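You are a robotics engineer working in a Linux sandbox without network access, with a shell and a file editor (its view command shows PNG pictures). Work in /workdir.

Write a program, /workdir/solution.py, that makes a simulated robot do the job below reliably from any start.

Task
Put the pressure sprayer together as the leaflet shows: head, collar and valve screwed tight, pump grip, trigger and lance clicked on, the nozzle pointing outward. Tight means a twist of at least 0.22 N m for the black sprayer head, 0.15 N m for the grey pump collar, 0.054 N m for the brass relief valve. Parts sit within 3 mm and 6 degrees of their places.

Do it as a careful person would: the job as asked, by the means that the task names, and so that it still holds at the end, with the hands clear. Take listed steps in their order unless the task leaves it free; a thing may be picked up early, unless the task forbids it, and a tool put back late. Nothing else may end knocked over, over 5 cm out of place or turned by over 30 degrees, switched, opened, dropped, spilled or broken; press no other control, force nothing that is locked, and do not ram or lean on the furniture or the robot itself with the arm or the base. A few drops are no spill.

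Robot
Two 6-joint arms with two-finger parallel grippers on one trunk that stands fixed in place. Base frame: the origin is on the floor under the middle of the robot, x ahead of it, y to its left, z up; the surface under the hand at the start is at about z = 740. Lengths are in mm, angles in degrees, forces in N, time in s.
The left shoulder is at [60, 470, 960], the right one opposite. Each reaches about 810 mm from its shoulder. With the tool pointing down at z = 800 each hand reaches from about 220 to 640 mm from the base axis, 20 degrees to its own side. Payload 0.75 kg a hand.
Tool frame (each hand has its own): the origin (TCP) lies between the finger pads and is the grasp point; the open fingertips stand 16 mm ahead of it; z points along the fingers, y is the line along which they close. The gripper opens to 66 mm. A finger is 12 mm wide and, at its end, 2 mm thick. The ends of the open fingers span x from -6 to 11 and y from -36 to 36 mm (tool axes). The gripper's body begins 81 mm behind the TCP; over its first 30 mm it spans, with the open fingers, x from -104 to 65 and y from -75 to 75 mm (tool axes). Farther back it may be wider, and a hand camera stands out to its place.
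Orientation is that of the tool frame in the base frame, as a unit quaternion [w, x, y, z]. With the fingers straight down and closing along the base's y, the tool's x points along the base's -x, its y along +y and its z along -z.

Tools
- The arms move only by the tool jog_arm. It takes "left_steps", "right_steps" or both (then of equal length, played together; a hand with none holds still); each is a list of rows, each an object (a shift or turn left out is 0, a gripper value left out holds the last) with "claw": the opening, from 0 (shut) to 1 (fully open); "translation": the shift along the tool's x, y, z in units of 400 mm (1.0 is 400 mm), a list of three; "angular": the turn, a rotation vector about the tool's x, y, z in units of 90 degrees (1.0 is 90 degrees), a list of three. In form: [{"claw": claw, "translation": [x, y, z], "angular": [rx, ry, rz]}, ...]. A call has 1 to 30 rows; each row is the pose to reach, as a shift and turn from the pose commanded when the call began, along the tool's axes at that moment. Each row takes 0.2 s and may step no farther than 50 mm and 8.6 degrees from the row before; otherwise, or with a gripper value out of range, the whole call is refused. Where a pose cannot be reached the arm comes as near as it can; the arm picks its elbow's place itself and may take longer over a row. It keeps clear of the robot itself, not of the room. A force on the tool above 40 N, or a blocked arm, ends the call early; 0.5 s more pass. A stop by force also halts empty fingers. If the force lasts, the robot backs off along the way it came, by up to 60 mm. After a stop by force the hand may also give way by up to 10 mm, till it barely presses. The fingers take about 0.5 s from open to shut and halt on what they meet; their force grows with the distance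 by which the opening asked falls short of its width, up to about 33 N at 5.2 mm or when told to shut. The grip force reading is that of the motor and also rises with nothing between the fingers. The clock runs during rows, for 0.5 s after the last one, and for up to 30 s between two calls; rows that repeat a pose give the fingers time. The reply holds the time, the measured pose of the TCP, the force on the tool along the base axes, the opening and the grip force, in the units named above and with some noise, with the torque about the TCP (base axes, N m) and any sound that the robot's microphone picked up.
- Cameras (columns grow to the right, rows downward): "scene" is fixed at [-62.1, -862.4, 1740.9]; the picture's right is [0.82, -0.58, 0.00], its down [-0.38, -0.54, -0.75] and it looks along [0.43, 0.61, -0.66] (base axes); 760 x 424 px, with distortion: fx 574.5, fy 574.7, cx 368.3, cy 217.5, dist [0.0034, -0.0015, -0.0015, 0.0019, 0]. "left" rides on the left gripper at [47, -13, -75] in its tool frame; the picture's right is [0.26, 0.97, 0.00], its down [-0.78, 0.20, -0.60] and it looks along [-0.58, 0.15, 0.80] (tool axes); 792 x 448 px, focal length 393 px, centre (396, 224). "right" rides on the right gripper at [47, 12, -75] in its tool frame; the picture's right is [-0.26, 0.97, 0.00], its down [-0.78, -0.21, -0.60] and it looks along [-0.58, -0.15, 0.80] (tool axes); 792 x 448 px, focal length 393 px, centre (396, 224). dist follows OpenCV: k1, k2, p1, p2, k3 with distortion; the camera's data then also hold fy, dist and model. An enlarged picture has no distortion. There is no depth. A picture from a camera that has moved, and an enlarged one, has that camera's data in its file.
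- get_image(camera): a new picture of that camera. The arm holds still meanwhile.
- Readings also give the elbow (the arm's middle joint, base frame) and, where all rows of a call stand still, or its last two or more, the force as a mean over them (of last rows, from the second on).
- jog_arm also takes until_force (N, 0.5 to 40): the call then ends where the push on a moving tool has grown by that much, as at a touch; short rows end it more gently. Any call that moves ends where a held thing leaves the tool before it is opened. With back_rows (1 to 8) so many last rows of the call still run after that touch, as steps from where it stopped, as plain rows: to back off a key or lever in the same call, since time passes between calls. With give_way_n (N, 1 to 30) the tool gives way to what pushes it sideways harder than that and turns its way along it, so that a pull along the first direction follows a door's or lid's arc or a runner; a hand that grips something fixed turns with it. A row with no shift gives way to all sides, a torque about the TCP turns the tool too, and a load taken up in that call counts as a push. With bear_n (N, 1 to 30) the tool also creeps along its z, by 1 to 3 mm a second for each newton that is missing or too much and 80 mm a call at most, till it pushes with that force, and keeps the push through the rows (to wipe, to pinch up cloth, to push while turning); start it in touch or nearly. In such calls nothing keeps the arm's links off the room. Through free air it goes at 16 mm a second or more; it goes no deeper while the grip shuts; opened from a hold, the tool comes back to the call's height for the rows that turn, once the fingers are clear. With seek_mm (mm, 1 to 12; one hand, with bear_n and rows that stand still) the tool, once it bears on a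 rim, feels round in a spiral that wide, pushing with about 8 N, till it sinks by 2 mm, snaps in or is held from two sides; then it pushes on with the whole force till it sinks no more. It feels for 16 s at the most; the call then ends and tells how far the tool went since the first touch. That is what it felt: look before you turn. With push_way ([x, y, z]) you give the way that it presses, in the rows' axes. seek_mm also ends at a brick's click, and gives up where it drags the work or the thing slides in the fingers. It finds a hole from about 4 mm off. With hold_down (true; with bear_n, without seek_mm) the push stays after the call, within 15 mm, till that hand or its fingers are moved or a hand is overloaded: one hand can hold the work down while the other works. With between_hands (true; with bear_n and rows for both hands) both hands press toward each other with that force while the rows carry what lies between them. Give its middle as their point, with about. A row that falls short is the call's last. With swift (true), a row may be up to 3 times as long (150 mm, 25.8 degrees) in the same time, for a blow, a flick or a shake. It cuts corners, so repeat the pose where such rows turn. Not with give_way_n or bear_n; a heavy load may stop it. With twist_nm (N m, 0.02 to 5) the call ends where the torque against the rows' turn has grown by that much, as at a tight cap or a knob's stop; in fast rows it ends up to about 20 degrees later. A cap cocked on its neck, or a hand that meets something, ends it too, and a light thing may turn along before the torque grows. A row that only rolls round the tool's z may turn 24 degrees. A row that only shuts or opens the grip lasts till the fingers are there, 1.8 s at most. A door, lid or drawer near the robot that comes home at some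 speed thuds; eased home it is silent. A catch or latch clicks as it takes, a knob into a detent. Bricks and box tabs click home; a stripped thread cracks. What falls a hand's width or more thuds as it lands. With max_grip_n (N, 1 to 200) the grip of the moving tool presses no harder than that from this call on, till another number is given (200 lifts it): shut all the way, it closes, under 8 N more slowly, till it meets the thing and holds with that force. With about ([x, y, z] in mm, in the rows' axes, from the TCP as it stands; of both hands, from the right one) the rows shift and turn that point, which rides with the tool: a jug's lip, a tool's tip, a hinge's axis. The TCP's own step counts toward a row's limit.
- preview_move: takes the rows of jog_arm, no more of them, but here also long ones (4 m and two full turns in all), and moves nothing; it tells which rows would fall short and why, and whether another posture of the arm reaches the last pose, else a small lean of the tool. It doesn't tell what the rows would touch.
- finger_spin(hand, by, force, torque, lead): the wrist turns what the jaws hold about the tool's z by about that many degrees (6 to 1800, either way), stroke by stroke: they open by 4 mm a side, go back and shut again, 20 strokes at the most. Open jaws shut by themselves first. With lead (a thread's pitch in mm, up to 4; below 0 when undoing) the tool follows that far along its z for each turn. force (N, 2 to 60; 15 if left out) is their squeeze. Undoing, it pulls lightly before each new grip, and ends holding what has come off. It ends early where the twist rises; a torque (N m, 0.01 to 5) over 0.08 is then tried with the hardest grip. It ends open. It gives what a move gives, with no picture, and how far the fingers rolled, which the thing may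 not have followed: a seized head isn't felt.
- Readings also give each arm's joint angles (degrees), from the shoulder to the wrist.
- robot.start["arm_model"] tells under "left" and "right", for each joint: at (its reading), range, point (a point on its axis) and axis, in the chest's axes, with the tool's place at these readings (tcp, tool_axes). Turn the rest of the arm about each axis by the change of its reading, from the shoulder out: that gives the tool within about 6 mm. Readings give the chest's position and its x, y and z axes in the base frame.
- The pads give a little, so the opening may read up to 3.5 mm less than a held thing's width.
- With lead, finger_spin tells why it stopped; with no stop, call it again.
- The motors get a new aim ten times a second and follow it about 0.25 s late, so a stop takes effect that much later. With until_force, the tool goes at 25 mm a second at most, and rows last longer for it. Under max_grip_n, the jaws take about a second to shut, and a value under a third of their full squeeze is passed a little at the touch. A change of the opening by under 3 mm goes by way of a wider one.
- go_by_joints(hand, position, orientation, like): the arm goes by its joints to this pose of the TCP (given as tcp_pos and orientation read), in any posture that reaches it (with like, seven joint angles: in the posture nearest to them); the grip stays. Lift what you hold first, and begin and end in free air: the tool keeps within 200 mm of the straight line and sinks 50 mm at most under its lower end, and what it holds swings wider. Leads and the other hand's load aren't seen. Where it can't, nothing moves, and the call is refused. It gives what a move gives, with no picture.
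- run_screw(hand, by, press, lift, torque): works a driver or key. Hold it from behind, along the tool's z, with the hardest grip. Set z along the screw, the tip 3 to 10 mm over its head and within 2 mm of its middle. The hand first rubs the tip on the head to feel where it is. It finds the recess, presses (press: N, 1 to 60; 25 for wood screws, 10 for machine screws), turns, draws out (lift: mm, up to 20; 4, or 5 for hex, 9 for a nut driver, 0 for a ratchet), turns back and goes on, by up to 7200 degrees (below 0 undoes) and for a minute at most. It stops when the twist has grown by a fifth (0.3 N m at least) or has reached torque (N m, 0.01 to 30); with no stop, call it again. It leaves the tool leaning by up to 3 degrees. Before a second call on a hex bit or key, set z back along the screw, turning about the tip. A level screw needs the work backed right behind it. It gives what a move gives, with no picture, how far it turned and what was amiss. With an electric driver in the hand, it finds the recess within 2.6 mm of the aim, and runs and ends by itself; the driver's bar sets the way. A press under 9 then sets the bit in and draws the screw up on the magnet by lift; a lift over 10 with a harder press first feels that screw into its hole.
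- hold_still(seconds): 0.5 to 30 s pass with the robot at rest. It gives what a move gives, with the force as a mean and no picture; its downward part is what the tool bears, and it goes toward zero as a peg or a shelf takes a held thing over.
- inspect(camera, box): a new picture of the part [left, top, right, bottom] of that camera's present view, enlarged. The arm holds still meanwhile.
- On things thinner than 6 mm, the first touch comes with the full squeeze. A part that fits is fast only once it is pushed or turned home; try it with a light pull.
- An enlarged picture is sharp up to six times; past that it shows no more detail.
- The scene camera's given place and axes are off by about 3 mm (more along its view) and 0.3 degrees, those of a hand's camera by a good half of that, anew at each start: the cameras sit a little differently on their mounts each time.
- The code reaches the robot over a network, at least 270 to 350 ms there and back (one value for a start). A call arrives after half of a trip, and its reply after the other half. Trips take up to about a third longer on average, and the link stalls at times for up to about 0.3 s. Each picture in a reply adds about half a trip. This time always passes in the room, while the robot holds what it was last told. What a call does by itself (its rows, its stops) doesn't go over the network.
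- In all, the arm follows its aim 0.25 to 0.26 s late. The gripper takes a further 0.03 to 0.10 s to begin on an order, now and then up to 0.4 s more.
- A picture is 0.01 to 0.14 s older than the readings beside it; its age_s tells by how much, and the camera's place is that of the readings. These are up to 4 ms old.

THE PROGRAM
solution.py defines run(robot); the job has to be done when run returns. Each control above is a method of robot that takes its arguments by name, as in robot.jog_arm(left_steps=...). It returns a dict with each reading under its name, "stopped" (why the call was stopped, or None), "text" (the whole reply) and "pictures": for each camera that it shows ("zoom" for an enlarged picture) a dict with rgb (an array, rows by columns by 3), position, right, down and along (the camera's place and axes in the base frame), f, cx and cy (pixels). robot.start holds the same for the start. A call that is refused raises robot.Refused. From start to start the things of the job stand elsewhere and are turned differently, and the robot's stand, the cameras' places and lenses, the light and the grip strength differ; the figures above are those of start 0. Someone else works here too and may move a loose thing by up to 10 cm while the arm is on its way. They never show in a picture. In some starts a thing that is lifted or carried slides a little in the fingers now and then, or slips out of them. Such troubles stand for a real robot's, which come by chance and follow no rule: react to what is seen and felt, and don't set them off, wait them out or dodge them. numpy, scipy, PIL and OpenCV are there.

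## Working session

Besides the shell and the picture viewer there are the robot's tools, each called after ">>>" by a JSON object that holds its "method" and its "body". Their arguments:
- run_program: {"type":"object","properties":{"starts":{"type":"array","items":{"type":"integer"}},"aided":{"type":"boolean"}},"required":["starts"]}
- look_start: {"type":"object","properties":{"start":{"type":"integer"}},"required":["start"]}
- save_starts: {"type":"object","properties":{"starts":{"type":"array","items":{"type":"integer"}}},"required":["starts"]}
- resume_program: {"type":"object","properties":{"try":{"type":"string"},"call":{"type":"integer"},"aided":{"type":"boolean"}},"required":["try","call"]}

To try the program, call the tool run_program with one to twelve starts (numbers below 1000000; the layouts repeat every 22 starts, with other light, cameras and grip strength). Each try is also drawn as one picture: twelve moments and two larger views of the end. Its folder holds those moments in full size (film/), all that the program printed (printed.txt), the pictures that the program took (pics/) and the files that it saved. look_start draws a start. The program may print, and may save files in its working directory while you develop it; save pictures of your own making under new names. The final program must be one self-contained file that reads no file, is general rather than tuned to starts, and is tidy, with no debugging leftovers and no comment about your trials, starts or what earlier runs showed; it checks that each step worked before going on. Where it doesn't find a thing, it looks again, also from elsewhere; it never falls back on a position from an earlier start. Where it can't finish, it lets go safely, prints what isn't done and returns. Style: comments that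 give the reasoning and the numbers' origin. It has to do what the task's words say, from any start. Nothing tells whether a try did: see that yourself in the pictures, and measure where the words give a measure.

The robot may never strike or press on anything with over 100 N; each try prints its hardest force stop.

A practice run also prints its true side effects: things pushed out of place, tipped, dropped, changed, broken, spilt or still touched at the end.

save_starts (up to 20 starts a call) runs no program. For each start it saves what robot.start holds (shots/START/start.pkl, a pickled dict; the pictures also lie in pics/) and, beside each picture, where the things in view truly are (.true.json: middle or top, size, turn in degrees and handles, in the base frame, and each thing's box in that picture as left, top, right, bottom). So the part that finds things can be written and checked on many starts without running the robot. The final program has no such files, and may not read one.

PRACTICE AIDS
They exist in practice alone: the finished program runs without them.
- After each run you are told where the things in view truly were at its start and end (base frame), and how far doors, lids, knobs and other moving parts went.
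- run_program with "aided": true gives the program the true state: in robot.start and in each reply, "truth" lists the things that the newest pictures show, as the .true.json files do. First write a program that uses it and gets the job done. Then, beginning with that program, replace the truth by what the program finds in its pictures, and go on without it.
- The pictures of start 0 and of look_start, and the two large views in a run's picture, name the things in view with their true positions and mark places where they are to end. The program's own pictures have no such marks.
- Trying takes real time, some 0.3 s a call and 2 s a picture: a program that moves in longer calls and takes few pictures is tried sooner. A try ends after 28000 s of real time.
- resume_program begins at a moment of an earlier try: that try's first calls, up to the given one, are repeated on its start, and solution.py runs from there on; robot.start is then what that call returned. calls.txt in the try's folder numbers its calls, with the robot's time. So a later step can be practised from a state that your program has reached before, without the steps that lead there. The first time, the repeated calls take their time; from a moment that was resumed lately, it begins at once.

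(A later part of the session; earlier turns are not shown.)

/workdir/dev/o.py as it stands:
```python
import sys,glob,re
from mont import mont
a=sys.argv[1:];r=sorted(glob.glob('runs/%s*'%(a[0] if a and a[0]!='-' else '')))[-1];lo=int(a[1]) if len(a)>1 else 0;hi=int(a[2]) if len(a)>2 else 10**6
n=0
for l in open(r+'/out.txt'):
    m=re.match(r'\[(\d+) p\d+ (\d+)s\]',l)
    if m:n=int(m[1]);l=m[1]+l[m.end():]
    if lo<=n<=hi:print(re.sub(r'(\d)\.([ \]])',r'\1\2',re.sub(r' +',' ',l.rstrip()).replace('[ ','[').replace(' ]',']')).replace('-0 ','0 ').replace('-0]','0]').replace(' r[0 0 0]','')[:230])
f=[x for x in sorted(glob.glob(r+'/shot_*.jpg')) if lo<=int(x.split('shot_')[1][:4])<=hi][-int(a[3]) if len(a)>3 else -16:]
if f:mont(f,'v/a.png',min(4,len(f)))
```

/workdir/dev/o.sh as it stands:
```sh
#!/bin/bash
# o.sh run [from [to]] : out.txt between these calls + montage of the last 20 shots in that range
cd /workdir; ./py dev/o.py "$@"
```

View /workdir/v/a.png

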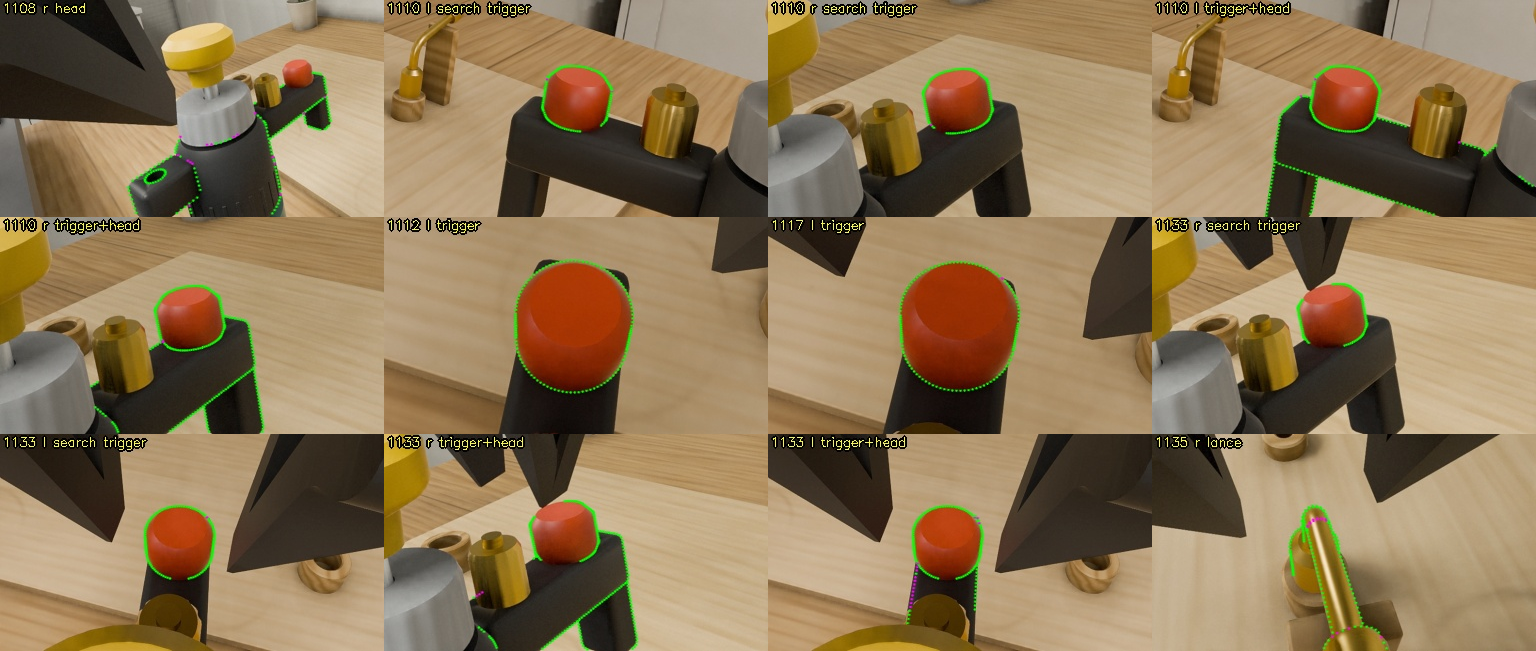

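```bash
cd /workdir && for r in runs/038_* runs/039_* runs/040_*; do echo -n "$(basename $r): "; grep -E 'heard: (snap|pop|click)|not home|DONE (grip|trigger|lance)' $r/out.txt | sed -E 's/^\[([0-9]+) [^]]*\] +/\1:/; s/< jog_arm +heard: //; s/PRINT [a-z]+: the [a-z]+ is //; s/DONE ([a-z]+).*/\1|/' | tr '\n' ' '; echo; done; cat src/65_grasps.py | sed -n 1,50p
```

```text
038_start66: 553:snap 558:grip| 889:snap 894:trigger| 978:snap 984:lance| 
038_start67: 673:snap 678:grip| 903:snap 908:trigger| 990:snap 995:lance| 
038_start68: 
038_start69: 700:snap 705:grip| 983:snap 988:trigger| 1024:snap 1029:lance| 
038_start70: 593:snap 598:grip| 
038_start71: 151:not home 
038_start73: 594:snap 599:grip| 994:snap 999:trigger| 1070:snap 1075:lance| 
038_start76: 670:snap 675:grip| 949:snap 950:pop 954:trigger| 1000:snap 1005:lance| 
038_start83: 581:snap 586:grip| 830:snap 835:trigger| 
038_start84: 542:snap 547:grip| 824:snap 829:trigger| 944:snap 949:lance| 
038_start86: 652:snap 657:grip| 926:snap 927:pop 931:trigger| 974:snap 979:lance| 
038_start87: 666:snap 671:grip| 
039_start100: 637:snap 644:grip| 898:snap 905:trigger| 960:snap 968:not home 981:lance| 
039_start101: 653:snap 661:grip| 953:snap 960:trigger| 994:snap 1001:lance| 
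039_start102: 564:snap 573:grip| 831:snap 838:trigger| 875:snap 882:lance| 
039_start103: 574:snap 582:grip| 799:snap 805:trigger| 841:snap 848:lance| 
039_start105: 611:snap 618:grip| 924:not home 946:snap 953:trigger| 1046:snap 1054:lance| 
039_start107: 775:snap 783:grip| 1029:snap 1036:trigger| 1093:snap 1101:lance| 
039_start109: 
039_start90: 945:snap 953:grip| 1254:snap 1262:trigger| 1330:snap 1338:lance| 
039_start94: 621:snap 629:grip| 929:snap 936:trigger| 970:snap 977:lance| 
039_start96: 608:snap 615:grip| 894:snap 902:trigger| 938:snap 946:lance| 
039_start97: 549:snap 557:grip| 800:snap 802:pop 806:not home 827:snap 834:trigger| 865:snap 872:lance| 
039_start99: 738:snap 746:grip| 965:snap 972:trigger| 1008:snap 1015:lance| 
040_start110: 648:snap 656:grip| 974:snap 981:trigger| 1086:snap 1094:lance| 
040_start111: 637:snap 645:grip| 990:not home 1020:snap 1026:trigger| 1082:snap 1089:lance| 
040_start112: 536:snap 544:grip| 886:snap 893:trigger| 993:snap 1001:lance| 
040_start114: 562:snap 570:grip| 976:snap 978:pop 983:not home 1011:snap 1018:pop 1023:not home 1050:snap 1060:not home 1097:not home 1122:pop 1127:snap 1133:trigger| 1219:snap 1226:lance| 
040_start115: 709:snap 717:grip| 1016:snap 1022:trigger| 1085:snap 1093:lance| 
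040_start117: 538:snap 545:grip| 933:snap 940:trigger| 982:snap 989:lance| 
040_start121: 616:snap 624:grip| 929:snap 937:trigger| 984:snap 992:lance| 
040_start126: 626:snap 633:grip| 935:snap 941:trigger| 977:snap 984:not home 997:lance| 
040_start128: 566:snap 574:grip| 929:not home 953:snap 960:trigger| 1046:snap 1054:lance| 
040_start129: 631:snap 639:grip| 1472:snap 1479:trigger| 1519:snap 1526:lance| 
040_start130: 610:snap 618:grip| 946:snap 953:trigger| 986:snap 993:lance| 
040_start131: 513:snap 521:grip| 845:snap 852:trigger| 905:snap 913:lance| 
# --------------------------------------------------------------------------------------
# Choosing the hand and the grasp
# --------------------------------------------------------------------------------------

PAD_X = 4.0     # the middle of the pads near the fingertips, along the tool's x


class Hold:
    """A place to take a part: `height` up its axis and `aside` of it, where it is `width` thick.

    `depth` is the pads' spot along the tool's z; `cost` ranks the hold among the part's others.
    """

    def __init__(self, height, width, depth, cost=0.0, aside=0.0, squeeze=200):
        self.height, self.width, self.depth, self.cost = height, width, depth, cost
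        self.aside, self.squeeze = aside, squeeze
        self.opening = min(FULL_OPENING, width + 18)

    def grasp(self, azimuth, pitch, roll):
        """The tool's pose in the part's frame. At pitch 90 it comes along the axis, from the top."""
        return shift(z=self.height) @ pose(tool_axes(azimuth, pitch, roll)) @ shift(-PAD_X, self.aside, -self.depth)


# For each part the best pitch and the holds. Long parts go in from high up, where the arm
# reaches only with a flatter hand. Deep holds come first, as they outlast a slide. The seal is
# taken lightly by its wall, so that it stays round.
HOLDS = {
    "flask": (60, [Hold(141, 42.4, 10), Hold(117, 53.8, 6, cost=0.6)]),
    "strainer": (70, [Hold(86.5, 42, 4), Hold(86.5, 42, 10, cost=1)]),
    "seal": (90, [Hold(2.1, 4, depth, cost, aside, squeeze=12) for aside in (19.2, -19.2) for depth, cost in ((13.5, 0), (15.5, 2))]),
    "head": (75, [Hold(34, 52, 7), Hold(57.5, 33, 11, cost=1)]),
    "barrel": (60, [Hold(116.5, 32.2, 4), Hold(116.5, 32.2, 10, cost=1)]),
    "rod": (60, [Hold(133, 8, 7), Hold(133, 8, 13.5, cost=1.5)]),
    "collar": (75, [Hold(9, 42.2, 10), Hold(11.5, 42.2, 10, cost=0.7)]),
    "grip": (75, [Hold(20.5, 38, 6), Hold(21, 38, 12, cost=1)]),
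    "valve": (65, [Hold(16, 15.8, 10), Hold(18, 15.8, 13, cost=1)]),
    "trigger": (75, [Hold(16.5, 20.6, 11), Hold(16.5, 20.6, 13, cost=1)]),
    "lance": (70, [Hold(27, 15.6, 8), Hold(30, 15.6, 9, cost=0.7)]),
}


def far_side(grasp):
    """In a ring's frame, the level direction from the pads that hold its wall to the opposite wall."""
    return -unit(carry(grasp, (PAD_X, 0, 13)) * [1, 1, 0])


def arriving(part, grasp):
    """The tool's pose in the frame of the part's place. The seal arrives with its far side dipped."""
    return pose(turn(np.cross(UP, far_side(grasp)) * np.radians(12))) @ grasp if part.name == "seal" else grasp
```

```bash
cd /workdir && for a in "040_start111 965 991" "040_start128 905 930" "039_start105 900 925" "040_start126 968 998" "039_start100 952 982"; do set -- $a; echo == $1; ./py dev/o.py $1 $2 $3 1 | grep -vE '\.fit\(|watch|search' | cut -c1-170; done; ./py dev/forces.py 040_start111 972 988;  ./py dev/forces.py 040_start128 912 927
```

```text
== 040_start111
965 .measure(R 182 head sides=2) -> rel[1.8 -0.3 4.1] tilt0.4
973 .settle(R tries=25) -> 0.39 miss[0.2 0.1 0.3] 0.7deg
978 .measure(R 182 head) -> rel[0.1 0.2 -4.4] tilt0.1
978 click(R)
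979 .lower(R 2) -> off[0.1 -0.3 3.4] tilt0.2 yaw-45
986 .release(R relax=False)
990 look_at(trigger [L,R]) -> True off[0.8 0.2 1.1] tilt0.7 yaw-49 true [240.0, -46.0, 925.0] y-80 t0
990 PRINT trigger: the trigger is not home
990 recover(trigger regrasp=False)
== 040_start128
913 .settle(R tries=25) -> 0.79 miss[0.2 0.3 0.7] 0.9deg
917 .measure(R 182 head) -> rel[-0.2 -0.2 -3.4] tilt1.8
917 click(R)
918 .lower(R 2) -> off[0.9 0.4 3] tilt0.2 yaw-60
925 .release(R relax=False)
929 look_at(trigger [L,R]) -> True off[0.2 -0.1 1.4] tilt0.6 yaw-63 true [262.0, -28.0, 925.0] y-121 t0
929 PRINT trigger: the trigger is not home
929 recover(trigger regrasp=False)
== 039_start105
907 .settle(R tries=25) -> 1.01 miss[-0.5 -0.2 -0.9] 0.4deg
912 .measure(R 182 head) -> rel[0 -0.5 -4.3] tilt2.0
912 click(R)
913 .lower(R 2) -> off[1.3 -0.1 1.6] tilt0.3 yaw-30
920 .release(R relax=False)
924 look_at(trigger [L,R]) -> True off[0.7 0.4 0.1] tilt0.7 yaw-32 true [294.0, -4.0, 924.0] y31 t0
924 PRINT trigger: the trigger is not home
924 recover(trigger regrasp=False)
== 040_start126
969 .settle(R tries=25) -> 0.46 miss[-0.1 -0.2 0.4] 0.3deg
974 .measure(R 182 head) -> rel[0.9 1.9 -8] tilt0.2
974 click(R)
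976 .lower(R 2) -> off[0.9 -0.5 2.8] tilt0.2 yaw-0
977 < jog_arm heard: snap
980 .release(R relax=False)
984 look_at(lance [L,R]) -> True off[2.5 1.4 -0.4] tilt1.3 yaw0 true [343.0, -51.0, 945.0] y38 t0
984 PRINT lance: the lance is not home
984 recover(lance regrasp=False)
991 .is_on_sprayer(lance)
995 ..locate([L,R]) -> [282.5 -88.8 739.8] y37 true [291.0, -92.0, 815.0] y-45 t0 true [276.0, -102.0, 907.0] y38 t0
997 ..look_at(lance [L,R]) -> True off[1.2 -0.7 -1.1] tilt1.6 yaw0 true [343.0, -51.0, 945.0] y38 t0
997 .is_on_sprayer -> True cpu3
997 DONE lance 109s 56 calls cpu28
997 PRINT The sprayer is put together.
997 finish()
== 039_start100
953 .settle(R tries=25) -> 0.78 miss[0 -0.3 0.7] 0.9deg
958 .measure(R 182 head) -> rel[-2.3 0 -5.3] tilt2.2
958 click(R)
959 .lower(R 2) -> off[2.5 0 2.4] tilt0.1 yaw0
960 < jog_arm heard: snap
963 .release(R relax=False)
968 look_at(lance [L,R]) -> True off[1.9 2.3 -1.1] tilt2.4 yaw1 true [250.0, -9.0, 945.0] y125 t0
968 PRINT lance: the lance is not home
968 recover(lance regrasp=False)
975 .is_on_sprayer(lance)
979 ..locate([L,R]) -> [293.1 -60.9 739.6] y126 true [288.0, -63.0, 815.0] y-150 t0 true [299.0, -78.0, 907.0] y126 t0
981 ..look_at(lance [L,R]) -> True off[0.9 0.1 -1] tilt0.8 yaw-1 true [250.0, -9.0, 945.0] y125 t0
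981 .is_on_sprayer -> True cpu3
981 DONE lance 156s 76 calls cpu37
981 PRINT The sprayer is put together.
981 finish()
972 r n2 lead -0.1 0.7 -0.0 -0.2 -0.1 -0.3 F -0 -2 1 p 236.1 -47.7 948.6 w19.5 
973 r n2 lead -0.2 0.7 -0.1 -0.2 0.1 -0.2 F -0 -2 1 p 236.7 -48.0 949.1 w19.5 
974 r n2 lead -0.1 0.8 -0.0 -0.0 -0.0 -0.2 F -0 -1 2 p 237.6 -48.1 947.8 w19.5 
975 r n2 lead -0.1 0.8 -0.1 -0.0 0.1 -0.3 F -1 -2 2 p 237.2 -48.0 945.1 w19.5 
976 r n2 lead -0.1 0.9 -0.1 -0.0 0.3 -0.3 F -1 -1 2 p 237.1 -47.6 943.2 w19.5 
979 r n3 lead -0.3 1.0 0.1 -0.4 -0.1 0.5 F -0 1 3 p 237.3 -47.9 942.0 w19.5 
980 r n4 lead -0.6 1.0 0.6 0.3 0.0 -0.0 F -1 0 6 p 237.1 -49.0 940.9 w19.5 
981 r n4 lead -0.8 1.5 1.0 0.6 0.2 -0.0 F -1 3 12 p 237.2 -48.9 940.8 w19.5 
982 r n3 lead -1.0 1.9 1.2 0.8 0.5 0.1 F -3 0 14 p 237.3 -48.8 940.6 w19.5 
983 r n3 lead -1.2 2.2 1.5 0.9 0.5 0.2 F -4 0 19 p 237.4 -48.9 940.5 w19.5 
984 r n3 lead -1.4 2.6 1.8 1.1 0.5 0.1 F -5 2 24 p 237.7 -48.8 940.4 w19.5 
985 r n3 lead -1.6 3.0 2.1 1.3 0.6 0.4 F -6 -2 26 p 237.9 -49.1 940.3 w19.5 
986 r n7 lead -0.2 0.3 0.1 0.6 0.1 -0.8 F -0 1 4 p 238.0 -48.8 940.9 w19.5 
987 r n3 lead -0.2 0.4 0.2 0.3 -0.0 -0.4 F -0 -0 2 p 237.7 -49.2 940.9 w28.5 
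988 r n6 lead 0.4 -0.3 0.2 -0.3 0.2 -0.1 F 2 7 -1 p 218.5 -68.3 961.3 w28.5 
912 r n2 lead -0.1 0.4 0.2 0.4 0.2 -0.3 F 0 3 2 p 261.2 -11.7 949.5 w19.6 
913 r n2 lead -0.1 0.5 0.1 0.4 0.2 -0.4 F -0 -0 2 p 260.5 -11.9 949.1 w19.6 
914 r n2 lead -0.1 0.6 0.1 0.1 0.2 0.0 F -1 -3 0 p 259.8 -11.8 947.4 w19.6 
915 r n2 lead -0.0 0.5 0.2 0.2 0.1 0.0 F -1 -3 1 p 260.3 -12.0 944.4 w19.6 
918 r n5 lead 0.6 -0.8 0.4 -0.2 -0.1 0.5 F 5 9 0 p 259.8 -11.1 942.3 w19.6 
919 r n5 lead -0.5 0.9 0.4 0.1 0.0 -0.2 F -2 -3 5 p 260.0 -11.6 940.1 w19.6 
920 r n4 lead -0.8 1.4 0.9 0.0 -0.2 -0.2 F -2 -0 11 p 260.0 -11.7 940.0 w19.6 
921 r n3 lead -0.9 1.8 1.2 -0.2 -0.2 0.1 F -2 0 15 p 260.2 -11.8 939.9 w19.6 
922 r n3 lead -1.1 2.3 1.4 -0.2 -0.2 0.1 F -3 -2 21 p 260.3 -11.8 939.8 w19.6 
923 r n3 lead -1.2 2.7 1.6 -0.2 -0.3 0.2 F -4 0 24 p 260.5 -12.0 939.7 w19.3 
924 r n3 lead -1.4 3.1 1.8 -0.2 -0.2 0.0 F -4 -1 28 p 260.6 -11.9 939.6 w19.6 
925 r n7 lead -0.1 0.3 0.3 -0.0 -0.2 -0.1 F -1 0 5 p 261.0 -11.8 940.0 w19.6 
926 r n3 lead -0.1 0.4 0.3 0.0 -0.0 -0.1 F 0 1 2 p 261.3 -11.7 940.4 w28.5 
927 r n6 lead -0.0 -0.7 -0.7 -0.0 0.3 0.0 F -0 -0 -4 p 258.3 -21.2 965.6 w28.5 
```

```bash
cd /workdir && sed -n 1,109p src/25_parts.py | grep -n -iE 'trigger|handle|head' ; sed -n 50,136p src/65_grasps.py; grep -hE "grasp -> .*w(19|20)\.[0-9]" runs/040_start{111,128,114}/out.txt runs/039_start{105,97}/out.txt runs/038_start{76,86}/out.txt | cut -c1-120; ./py dev/o.py 040_start111 973 979 4 >/dev/null; cp v/a.png v/a1.png; ./py dev/o.py 040_start128 913 918 4 > /dev/null; cp v/a.png v/a2.png; ./py dev/mont.py 1 1536 v/a1.png v/a2.png
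```

```text
56:# Where the handle and the short arm of the head have their holes (x), and their top (z).
57:VALVE_HOLE, TRIGGER_HOLE, LANCE_HOLE, DECK = -40.3, -70.3, 40.8, 46.0
70:        Thing("head", colour="black", turned=False, shape=Union(
75:            Mouth((VALVE_HOLE, 0, DECK), 4.1), Mouth((TRIGGER_HOLE, 0, DECK), 4.1), Mouth((LANCE_HOLE, 0, DECK), 4.9))),
86:        Thing("trigger", colour="red", shape=Lathe(
104:        Thing("valve cup", cup(20, -140, 11.5, 10, 5)), Thing("trigger cup", cup(20, -220, 11.5, 10, 5)),


def strain(arm, tool):
    """How awkward a pose is for the arm: near a limit, the stretched elbow or the straight wrist."""
    joints = arm.joints_for(tool, 1.5)
    if joints is None:
        return np.inf
    _, shoulder, elbow, forearm, wrist, roll = np.degrees(joints)
    return (max(0, shoulder - 66) / 3 + max(0, 42 - elbow) / 15 + 0.4 * (forearm / 90) ** 2
            + max(0, 35 - wrist) / 15 + max(0, wrist - 110) / 10 + (roll / 170) ** 4)


def fits_hand(part, hold, grasp):
    """Whether the hand, on its way in and while it shuts, touches the part with the pads alone."""
    for width, back in ((hold.width + 1, 0), (hold.opening, 0), (hold.opening, 15), (hold.opening, 35)):
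        hand = Union(PALM, hand_shape(width)[0])
        if Placed(hand, grasp @ shift(z=-back)).distance(part.skin).min() < (3 if width == hold.opening else -0.5):
            return False
    return True


class Plan:
    """Which arm takes a part by which hold and grasp, and how the part arrives turned about its axis."""

    def __init__(self, cost, arm, hold, grasp, yaw):
        self.cost, self.arm, self.hold, self.grasp, self.yaw = cost, arm, hold, grasp, yaw


def plan_grasps(pilot, part, goals, any_yaw=True):
    """The ways to take the part where it is and bring it to each goal, the best first.

    The search is finer where the choice is small: for the lance, or if a coarse one finds nothing.
    """
    return (part.name != "lance" and search_grasps(pilot, part, goals, any_yaw, (90, 80, 70, 60, 50, 45, 40, 35, 30, 20, 10, 0), 15)
            or search_grasps(pilot, part, goals, any_yaw, range(90, -1, -5), 5))


def search_grasps(pilot, part, goals, any_yaw, pitches, step):
    options = []
    best_pitch, holds = HOLDS[part.name]
    for arm, hold, pitch, roll in itertools.product(pilot.rig.arms.values(), holds, pitches, (0, 180)):
        # A standing part is reached farthest straight from the shoulder, a lying one best from above.
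        way = UP if abs(part.pose[2, 2]) < 0.8 else arm.shoulder - part.centre
        azimuths = np.arange(0, 360, step) + heading(way @ part.pose[:3, :3])
        grasps = [hold.grasp(azimuth, pitch, roll) for azimuth in azimuths]
        picks = [strain(arm, part.pose @ grasp) if (part.pose @ grasp)[2, 2] < -0.25 else np.inf for grasp in grasps]
        if min(picks) == np.inf:
            continue
        arrivals = [arriving(part, grasp) for grasp in grasps]
        places = [max(strain(arm, goal @ grasp) for goal in goals) if any_yaw or pick < np.inf else np.inf
                  for grasp, pick in zip(arrivals, picks)]
        # The hand's own camera sees the part's foot only within these angles from the tool's axis,
        # and next to nothing of the rod if it looks along it.
        foot = inverse(grasps[0])[:3, 3] - arm.mount[:3, 3]
        blind = (int(not 10 < np.degrees(np.arctan2(-foot[0], foot[2])) < 60)
                 + 3 * (part.name == "rod" and norm((grasps[0] @ arm.mount)[:2, 3]) < 25))
        for i, pick in enumerate(picks):
            for j in range(len(grasps)) if any_yaw else [i]:
                cost = 0.5 * pick + places[j] + hold.cost + abs(pitch - best_pitch) / 40 + roll / 400 + 0.6 * blind
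                if cost < np.inf:
                    options.append((cost, arm, hold, grasps[i], arrivals[j], azimuths[j] - azimuths[i]))
    gauge, rooms = functools.cache(lambda arm, widths: pilot.gauge(arm, widths, [part], alone=True)), {}

    def room(arm, hold, grasp, picking):
        opening, frame = (hold.opening, part.pose) if picking else (hold.width + 8, goals[-1])
        key = arm, picking, id(grasp)
        if key not in rooms:
            rooms[key] = np.inf if not picking or fits_hand(part, hold, grasp) else -1
            for back in (0, 20, 45):
                joints = arm.joints_for(frame @ grasp @ shift(z=-back)) if rooms[key] > 0 else None
                widths = opening if back else hold.width, opening
                rooms[key] = -1 if joints is None else min(rooms[key], gauge(arm, widths)(joints))
        return rooms[key]

    plans = []
    for cost, arm, hold, taken, given, yaw in sorted(options, key=lambda option: option[0]):
        if len(plans) > 3 and cost > plans[3].cost:
            break
        if room(arm, hold, taken, True) > 0.8 and room(arm, hold, given, False) > 0.5:
            cost += 3 / room(arm, hold, taken, True) + 1 / room(arm, hold, given, False)
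            rivals = [plan for plan in plans if plan.grasp is taken and plan.arm is arm]
            if all(cost < rival.cost for rival in rivals):
                plans = [plan for plan in plans if plan not in rivals] + [Plan(cost, arm, hold, taken, yaw)]
                plans.sort(key=lambda plan: plan.cost)
    return plans[:4]


[953 p2304 1713s] grasp -> plan(r c1.7 h16 pitch50 roll0 yaw-45) w19.5 q[33. 65. 46. -0. 30. -3.] 
[1019 p2398 1816s] grasp -> plan(r c1.3 h16 pitch80 roll0 yaw0) w19.5 q[68. 16. 92. -4. 63. 14.] 
[890 p2254 1653s] grasp -> plan(r c0.9 h16 pitch80 roll0 yaw-60) w19.6 q[ 10.  64.  40.   2.  68. -47.] 
[952 p2355 1753s] grasp -> plan(r c1.4 h16 pitch80 roll0 yaw0) w19.6 q[69. 22. 83. -9. 64. 20.] 
[944 p2150 1590s] grasp -> plan(r c0.8 h16 pitch80 roll0 yaw180) w19.6 q[ 20.  32. 102.  -2.  39.  17.] 
[1011 p2243 1687s] grasp -> plan(r c1.6 h16 pitch80 roll0 yaw0) w19.6 q[60. 35. 61. -5. 79. 47.] 
[1050 p2314 1756s] grasp -> plan(l c1.7 h16 pitch80 roll0 yaw0) w19.6 q[-63.  41.  52.  11.  83. -61.] 
[1086 p2374 1821s] grasp -> plan(l c1.7 h16 pitch80 roll0 yaw0) w19.6 q[-63.  41.  50.  11.  84. -61.] 
[1122 p2433 1884s] grasp -> plan(l c1.7 h16 pitch80 roll0 yaw0) w19.6 q[-63.  42.  49.  11.  85. -61.] 
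[886 p2086 1577s] grasp -> plan(r c0.8 h16 pitch80 roll0 yaw-30) w19.6 q[38. 43. 81. -1. 48. 17.] 
[945 p2219 1689s] grasp -> plan(r c1.4 h16 pitch75 roll0 yaw0) w19.7 q[ 61.  24.  80.   7.  62. -15.] 
[778 p1708 1380s] grasp -> plan(r c2.6 h16 pitch40 roll0 yaw-45) w19.5 q[30. 66. 48.  4. 15. -2.] 
[826 p1863 1480s] grasp -> plan(r c1.5 h16 pitch75 roll0 yaw0) w19.5 q[ 69.   7. 106. -12.  57.  51.] 
[927 p2153 1504s] grasp -> plan(l c1.5 h16 pitch60 roll0 yaw165) w19.4 q[-38.  50.  72. -34.  44.  75.] 
[898 p2240 1519s] grasp -> plan(r c1.7 h16 pitch50 roll0 yaw60) w19.6 q[ 41.  64.  48. -22.  31.  34.] 
```

View /workdir/v/m.png

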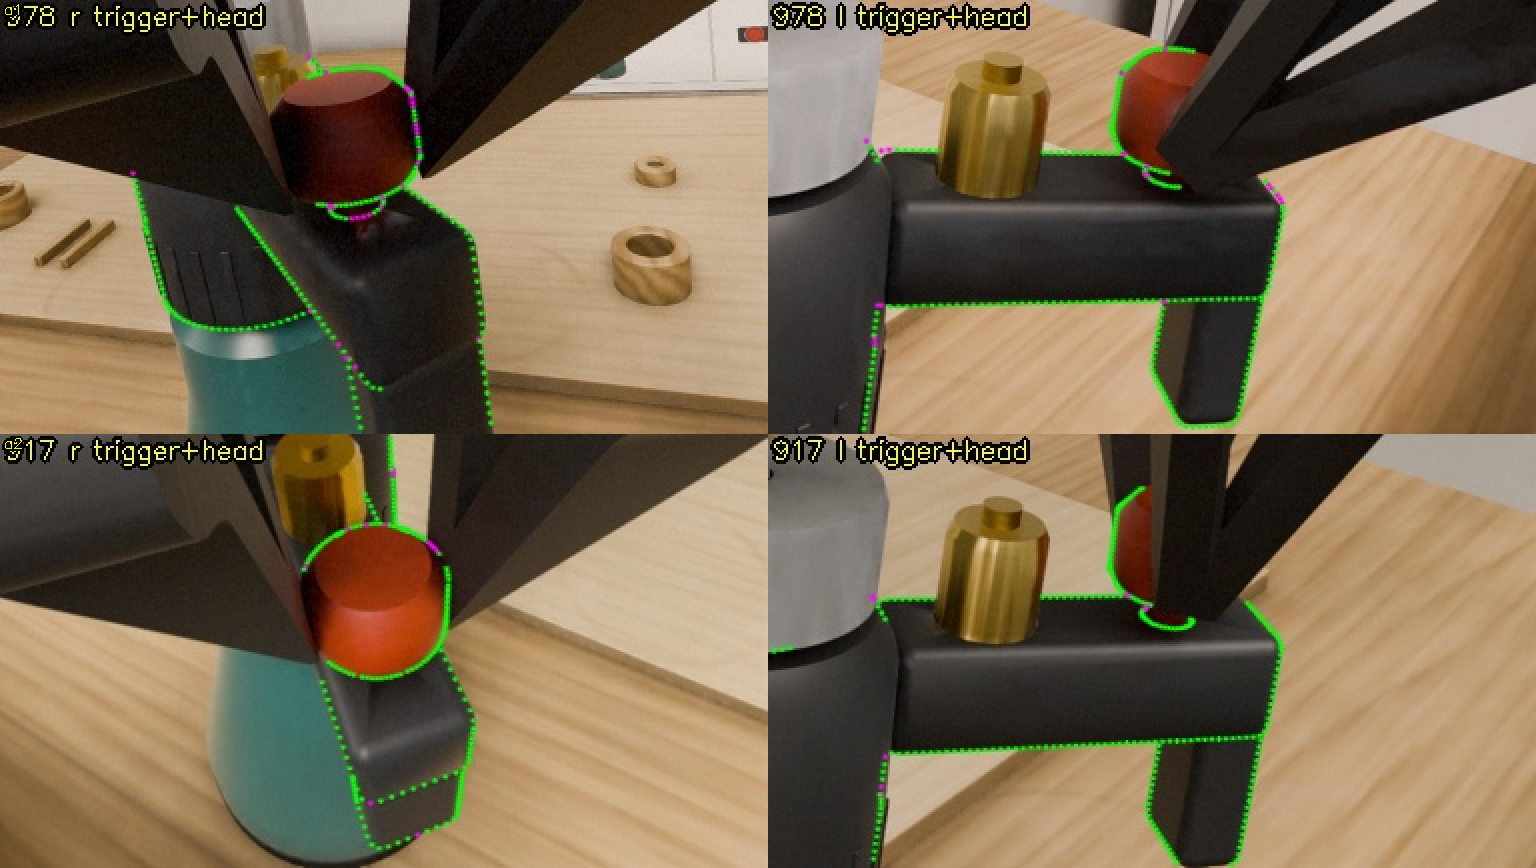

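```bash
cd /workdir && sed -n 50,109p src/25_parts.py; cat src/70_eyes.py
```

```text
def cup(x, y, radius, height, bore):
    outline = (0, 0), (radius, 0), (radius, height), (bore, height), (bore, 0.1), (0, 0.1)
    return Placed(Lathe(*outline), shift(x, y))


FLASK_BODY = (0, 0), (52, 0), (52, 9.8), (51.8, 9.8), (51.8, 16.7), (39.3, 64), (26.9, 106), (26.9, 128), (21.2, 133)
# Where the handle and the short arm of the head have their holes (x), and their top (z).
VALVE_HOLE, TRIGGER_HOLE, LANCE_HOLE, DECK = -40.3, -70.3, 40.8, 46.0


def make_parts():
    """The parts in the leaflet's order. Sizes were measured in enlarged pictures; each frame
    stands at the part's foot with z along its axis, x towards the lance's side."""
    nozzle = Placed(Lathe((0, 0), (5.6, 0), (6.5, 10), (2.7, 18), (0, 18)), pose(turn_y(np.radians(76)), (40, 0, 65.7)))
    bends = [(0, 0, 35), (0, 0, 48.4), (3.2, 0, 54.6), (8.8, 0, 57.5), (40.5, 0, 65.9)]
    return [
        Thing("flask", colour="teal", shape=Lathe(*FLASK_BODY, (21.2, 149), (20.4, 150), (18.3, 150), (18.3, 10), (0, 10))),
        Thing("strainer", colour="pale", shape=Lathe(
            (0, 0), (16.8, 0), (16.8, 85), (21, 85), (21, 88), (16, 88), (16, 94.5), (15, 96), (14, 96), (14, 3), (0, 3))),
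        Thing("seal", colour="red", shape=Lathe((17.2, 0), (21.2, 0), (21.2, 4.2), (17.2, 4.2))),
        Thing("head", colour="black", turned=False, shape=Union(
            Lathe((22, 0), (26.4, 0), (26.4, 19), (26, 21), (26, 43.5), (21.9, 50), (16.5, 50), (16.5, 60.5),
                  (14, 62), (14, 28), (22, 28)),
            block((-87.6, -24), (-9.3, 9.3), (28.3, DECK), 2), block((24, 51.8), (-9.3, 9.3), (26.3, DECK), 2),
            block((-87.3, -76.3), (-8.7, 8.7), (4.5, 33), 2),
            Mouth((VALVE_HOLE, 0, DECK), 4.1), Mouth((TRIGGER_HOLE, 0, DECK), 4.1), Mouth((LANCE_HOLE, 0, DECK), 4.9))),
        Thing("barrel", colour="yellow", shape=Lathe(
            (0, 0), (10.4, 0), (12.6, 3), (12.6, 115), (16.1, 115), (16.1, 118), (11, 118), (11, 4), (0, 4))),
        Thing("rod", colour="pale", shape=Lathe(
            (0, 0), (8, 0), (10, 4), (10, 12.5), (4, 16), (4, 140.5), (3, 142), (0, 142))),
        Thing("collar", colour="pale", shape=Lathe(
            (17.5, 0), (21.2, 0), (21.2, 14.8), (20.2, 17), (4.5, 17), (4.5, 14), (17.5, 14))),
        Thing("grip", colour="yellow", shape=Lathe(
            (4.3, 0), (9, 0), (9, 10.5), (19, 15.6), (19, 25.3), (14.3, 30), (0, 30), (0, 12), (4.3, 12))),
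        Thing("valve", colour="yellow", shape=Lathe(
            (0, 0), (2.7, 0), (3.7, 1), (3.7, 9), (7.9, 9), (7.9, 22.4), (7, 25), (3, 25), (3, 28), (0, 28))),
        Thing("trigger", colour="red", shape=Lathe(
            (0, 0), (2.6, 0), (3.6, 1), (3.6, 9), (9.2, 9), (10.3, 11), (10.3, 20), (7.8, 23), (0, 23))),
        Thing("lance", colour="yellow", turned=False, shape=Union(
            Lathe((0, 0), (3.5, 0), (4.5, 1), (4.5, 14), (7.8, 14), (7.8, 33.7), (4.8, 36), (0, 36)),
            nozzle, *[tube(start, end, 3.1) for start, end in zip(bends, bends[1:])])),
    ]


# The three parts that come in holders of the board, in its frame.
HOLDERS = {"seal": shift(-90, 230, 8), "rod": shift(-90, -130, 0), "lance": shift(20, -300, 2) @ spin(-90)}


def make_fixtures():
    """What belongs to the board, in the frame of the middle of its top (x away from the robot)."""
    return [
        Thing("board", block((-160, 160), (-420, 420), (-BOARD_THICKNESS, 0)), turned=False),
        Thing("rails", Union(*[block((-115, -65), (y - 3, y + 3), (0, 8)) for y in (219, 241)])),
        Thing("barrel cup", cup(-60, 330, 19, 23, 13.5)), Thing("rod cup", cup(-90, -130, 17.3, 21, 11.2)),
        Thing("valve cup", cup(20, -140, 11.5, 10, 5)), Thing("trigger cup", cup(20, -220, 11.5, 10, 5)),
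        Thing("lance cup", Union(cup(20, -300, 12, 16, 5.5), block((9, 31), (-338.5, -329.5), (0, 62)))),
        Thing("leaflet", loft((-9, 172, 400, -395, 55), (260, 340, 400, -395, 55))),
    ]


# --------------------------------------------------------------------------------------
# Looking for things and at them
# --------------------------------------------------------------------------------------

SEEN = 0.42     # in enlarged pictures a part matches by 0.45 to 0.9, an empty place by under 0.35


def doubt(thing, tilt, mm, yaw=None):
    """The spread of a thing's pose. The turn of a round thing about its axis can't be seen."""
    return spread([tilt, tilt, 0 if thing.turned else tilt if yaw is None else yaw], np.array(mm))


def ring(frame, radius, heights):
    return carry(frame, np.vstack([Lathe.circle(1, 0.6) * radius + UP * height for height in heights]))


class Eyes:
    """Keeps the world's things where the cameras see them."""

    def __init__(self, rig, world, pilot):
        self.rig, self.world, self.pilot = rig, world, pilot
        self.boards = {}

    def survey(self):
        """Looks over the table with all cameras, calibrates them and finds the board and the parts."""
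        rig, world = self.rig, self.world
        for arm in rig.arms.values():
            arm.follow([arm.joints_for(mirrored(arm, *PARKED))])
            arm.go(arm.joints_for(mirrored(arm, *PARKED)))
        for rise in (0, 15, 30):
            views = [rig.look("scene")] + [rig.zoom("scene", middle, 190) for middle in SCENE_DETAILS]
            for arm in rig.arms.values():
                for stop in [shift(z=rise) @ mirrored(arm, *stop) for stop in SURVEY]:
                    if arm.joints_for(stop) is not None:
                        arm.follow([arm.joints_for(stop)], rest=1)
                        views.append(rig.look(arm.side))
                arm.follow([arm.joints_for(mirrored(arm, *PARKED))])
            views = [view for view in views if view is not None]
            sightings, points = calibrate(rig, views)
            if min(sightings[side] for side in SIDES) > 150:
                break
        else:
            raise Trouble("the cameras show too little to calibrate them")
        tints = [Tints(view, self.boards) for view in views]
        world.find_board(tints)
        points = points[world.on_table(points)]
        level(rig, views, points, world.ground(points))
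        world.fit_board(views)
        # Large parts come first: what is found hides no longer as a small part of its colour.
        for part in sorted(world.parts.values(), key=lambda part: (part.name not in HOLDERS, -part.radius)):
            world.find(part, tints)
        for part in world.parts.values():
            if part.local is None and world.find(part, tints) <= FOUND:
                self.seek(part)

    def views(self, arms, points, margin=8.0):
        """Enlarged pictures of the points from those of these hands that see them."""
        views = [self.rig.zoom(arm.side, points, margin) for arm in arms]
        if not any(views):
            raise Trouble("no hand's camera looks that way")
        return [view for view in views if view is not None]

    def fit(self, views, doubts):
        """Fits the things to the views, and returns those that are seen. The others stay where they were."""
        before = {thing: thing.local for thing in doubts}
        quality = Fit(views, doubts, self.world.things).quality
        for thing in doubts:
            if quality[thing] < SEEN:
                thing.local = before[thing]
        return [thing for thing in doubts if quality[thing] >= SEEN]

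    def search(self, views, thing, guesses, doubts):
        """Fits the thing from the few guesses whose edges lie closest to the pictures'. True if it is seen."""
        before, merits, best = thing.local, [], (SEEN, None)
        for thing.local in guesses:
            sightings = [Sighting(view, thing, self.world.things, 12.0) for view in views]
            near = np.concatenate([(s.strengths * np.exp(-s.offsets ** 2 / 8)).max(1, initial=0) for s in sightings])
            merits.append(near.sum() / (len(near) + 10))
        for index in np.argsort(merits)[:-5:-1]:
            thing.local = guesses[index]
            quality = Fit(views, {thing: doubts}, self.world.things).quality[thing]
            if quality > best[0]:
                best = quality, thing.local
        thing.local = before if best[1] is None else best[1]
        return best[1] is not None

    def look_in_hand(self, arm, others=()):
        """Measures how the part sits in the fingers; it may have slid down or swung about the pads."""
        part = arm.load
        views = self.views([arm, *others], carry(part.pose, part.skin), 20)
        if not self.fit(views, {part: doubt(part, 4, 2.5)}):
            pads, down = np.add(PADS, (PAD_X, 0, 0)), -arm.tool[2, :3]
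            guesses = [pose(turn_y(np.radians(angle)), pads + slide * down) @ shift(*-pads) @ part.local
                       for angle in range(-72, 73, 6) for slide in (0, 4, 8)]
            if self.search(views, part, guesses, doubt(part, 4, 2.0)):
                return
            if others:
                raise Trouble(f"the {part.name} is not to be seen in the fingers")
            self.pilot.watch(self.rig.other(arm), carry(part.pose, part.skin[::len(part.skin) // 20]), 280, 20, ignore=[part])
            self.look_in_hand(arm, [self.rig.other(arm)])

    def look_round(self, points, distance, elevation, picture, ignore=()):
        """Two pictures of the points from differing sides, by the nearest hands that are free."""
        arms = sorted((arm for arm in self.rig.arms.values() if not arm.load),
                      key=lambda arm: norm(arm.shoulder - points.mean(0)))
        views = []
        for arm in arms:
            with contextlib.suppress(NoWay):
                while len(views) < 2:
                    unlike = [unit(points.mean(0) - view.frame[:3, 3]) for view in views]
                    self.pilot.watch(arm, points, distance, elevation, unlike, ignore)
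                    views += picture(arm)
        return views

    def confirm(self, part):
        """Looks closely at a loose part. True if it is there."""
        points = carry(part.pose, part.skin[::len(part.skin) // 20])
        views = self.look_round(points, 170 + 2 * part.radius, 45, lambda arm: self.views([arm], points, 15), [part])
        return bool(views and self.fit(views, {part: doubt(part, 4, 2.5)}))

    def scan(self, points, distance, elevation, ignore=()):
        """The colours in wide pictures of the table round these points."""
        views = self.look_round(points, distance, elevation, lambda arm: [self.rig.look(arm.side)], ignore)
        views.append(self.rig.zoom("scene", points.mean(0), 190))
        return [Tints(view, self.boards) for view in views if view is not None]

    def seek(self, part, near=None):
        """Finds a loose part anew: first round a point, then all over the table."""
        part.local = part.arm = None
        board = self.world.board.local
        areas = [carry(board, (x, y, 0)) for y in (-420, -140, 140, 420) for x in (-230, 20)]
        if near is not None:
            areas = [np.r_[near[:2], TABLE_Z]] + sorted(areas, key=lambda area: norm(area - near))
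        tints = []
        for area in areas:
            tints += self.scan(ring(shift(*area), 70, [15]), 300, 55)
            if self.world.find(part, tints) > FOUND and self.confirm(part):
                return
            part.local = None
        raise Lost(f"the {part.name} is nowhere to be seen on the table")
```

```bash
cd /workdir && ./py dev/tight.py 040 valve | cut -c1-420
```

```text
start110 valve s40 [24] T0.11 [0] s40 [-1] T0.08 [0] s40 [0] T0.14 [0] | later 1
start111 valve s160 [149] T0.12 [20 f5] s40 [1 f15] T0.16 [0 f7] s40 [0 f5] T0.13 [0 f6] | later 0
start112 valve s80 [60] T0.11 [0] s40 [1] T0.09 [0] s40 [0] T0.12 [0] | later -1
start114 valve s80 [8] T0.09 [0] s40 [0] T0.10 [0] s40 [0] T0.12 [0] | later -1
start115 valve s160 [144] T0.11 [15] s40 [-1] T0.12 [0] s40 [0] T0.11 [0] | later 0
start117 valve s80 [59] T0.17 [2] s40 [-1] T0.18 [0] s40 [0] T0.18 [0 f6] | later 0
start121 valve s80 [64] T0.17 [9] s40 [1 f12] T0.12 [-1 f5] s40 [0] T0.12 [0] | later 0
start126 valve s80 [38] T0.08 [1] s40 [0] T0.16 [-1] s40 [0 f4] T0.11 [1 f12] | later 0
start128 valve s80 [67] T0.12 [3] s40 [0 f16] T0.14 [0] s40 [0 f14] T0.09 [0 f9] | later 0
start129 valve s80 [0 f13] T0.09 [0] s40 [0 f7] T0.11 [0] s40 [1] T0.07 [0] | later 0
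start130 valve s80 [64] T0.09 [20] s40 [8] T0.14 [0 f11] s40 [0] T0.11 [0] | later 0
start131 valve s80 [77] T0.13 [6] s40 [0 f5] T0.14 [1] s40 [-1] T0.13 [1] | later 0
```

```bash
cd /workdir && dev/o.sh 040_start111 40 125 12 | cut -c1-200
```

```text
54 .find(rod) -> 0.59
54 .find(lance) -> 0.41
54 .find(seal) -> 0.64
54 .find(flask) -> 0.60 cpu5
54 .find(head) -> 0.66 cpu12
54 .find(barrel) -> 0.56 cpu3
54 .find(strainer) -> 0.51 cpu3
54 .find(collar) -> 0.55 cpu4
54 .find(grip) -> 0.44 cpu4
54 .find(valve) -> 0.44 cpu3
54 .find(trigger) -> 0.64
54 survey ->
 flask [485.8 41.4 822.5] t0 true [486.0, 43.0, 824.0] y-66 t0
 strainer [510.8 428.9 798.4] t0 true [512.0, 429.0, 797.0] y64 t0
 seal [469.1 269.1 759.1] t0 true [470.0, 270.0, 759.0] y-90 t0
 head [615.7 182.2 779.4] t0 true [617.0, 183.0, 780.0] y157 t0
 barrel [589.8 377.7 807.4] t0 true [590.0, 378.0, 808.0] y150 t0
 rod [470 -91.4 817.8] t0 true [470.0, -90.0, 820.0] y-90 t0
 collar [385.8 160.2 753] t15 true [386.0, 162.0, 754.0] y158 t16
 grip [308.6 -132.7 754.3] t0 true [309.0, -132.0, 755.0] y-14 t0
 valve [478.1 -360.4 762.3] t0 true [478.0, -359.0, 761.0] y-57 t0
 trigger [656.8 -86.8 759] t0 true [657.0, -86.0, 760.0] y-86 t0
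 lance [579.2 -287.2 787.3] t0 true [580.0, -285.0, 789.0] y-90 t0 cpu50
54 CHECKPOINT flask call 54
54 plans plan(l c0.6 h141 pitch60 roll180 yaw-75) plan(l c0.7 h141 pitch60 roll180 yaw-195) cpu1
54 grasp(flask)
56 .fit() -> [flask] flask q0.60 d[-2.3 -2 0.9] r[0.2 -0.5 0] l
57 .settle(L) -> 2.38
58 .fit() -> [flask] flask q0.61 d[0.1 0.2 0.1] r[0.6 0 0] l
59 .settle(L) -> 1.16
61 !! grasp(flask) Trouble the fingers shut to 52 mm on the flask, not to 42
61 PRINT flask: the fingers shut to 52 mm on the flask, not to 42
61 recover(flask regrasp=False)
69 .is_on_sprayer(flask)
69 .is_on_sprayer -> False
69 .confirm(flask)
70 ..watch(L 352.53 45 [flask]) -> az24 el43 d344
72 ..watch(L 352.53 45 [flask]) -> az-50 el46 d343
73 ..fit() -> [flask] flask q0.66 d[3 1 -1.8] r[-0.6 0.2 0] ll
73 .confirm -> True
73 plans plan(l c0.6 h141 pitch60 roll180 yaw-75) plan(l c0.7 h141 pitch60 roll180 yaw-195) cpu0
73 grasp(flask)
75 .fit() -> [flask] flask q0.60 d[-2.8 -2.7 1.8] r[0.1 -0.3 0] l
79 .settle(L) -> 1.31
80 .fit() -> [flask] flask q0.60 d[0.2 0.2 -0.1] r[0.4 0 0] l
85 .settle(L) -> 0.93
87 !! grasp(flask) Trouble the fingers shut to 52 mm on the flask, not to 42
87 PRINT flask: the fingers shut to 52 mm on the flask, not to 42
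87 recover(flask regrasp=True)
95 .is_on_sprayer(flask)
95 .is_on_sprayer -> False
95 .confirm(flask)
96 ..watch(L 352.53 45 [flask]) -> az24 el43 d339
98 ..watch(L 352.53 45 [flask]) -> az-50 el46 d344
99 ..fit() -> [flask] flask q0.65 d[2.2 2.8 -1.5] r[-0.5 0.3 0] ll
99 .confirm -> True
99 plans plan(l c0.6 h141 pitch60 roll180 yaw-75) plan(l c0.7 h141 pitch60 roll180 yaw-195) cpu1
99 grasp(flask)
101 .fit() -> [flask] flask q0.61 d[-2.5 -2.8 1.6] r[0.1 -0.3 0] l
103 .settle(L) -> 1.45
104 .fit() -> [flask] flask q0.62 d[0.2 0.2 0.3] r[0.2 -0.1 0] l
113 .settle(L) -> 1.53 miss[0.5 -0.5 -1.4] 0.6deg
115 grasp -> plan(l c0.6 h141 pitch60 roll180 yaw-75) w40.9 q[-38 47 52 -23 70 -103]
117 fit() -> [flask] flask q0.50 d[0 -0.3 -0.6] r[-0.3 -1.1 0] l
117 put(L)
119 .fit() -> [flask] flask q0.56 d[-1 1.4 -0.6] r[1.2 0.7 0] l
120 .settle(L tries=3) -> 1.98
121 .settle(L tries=3) -> 0.92
121 .release(L)
125 watch(R 300 ignore=[flask]) -> az112 el22 d307
```

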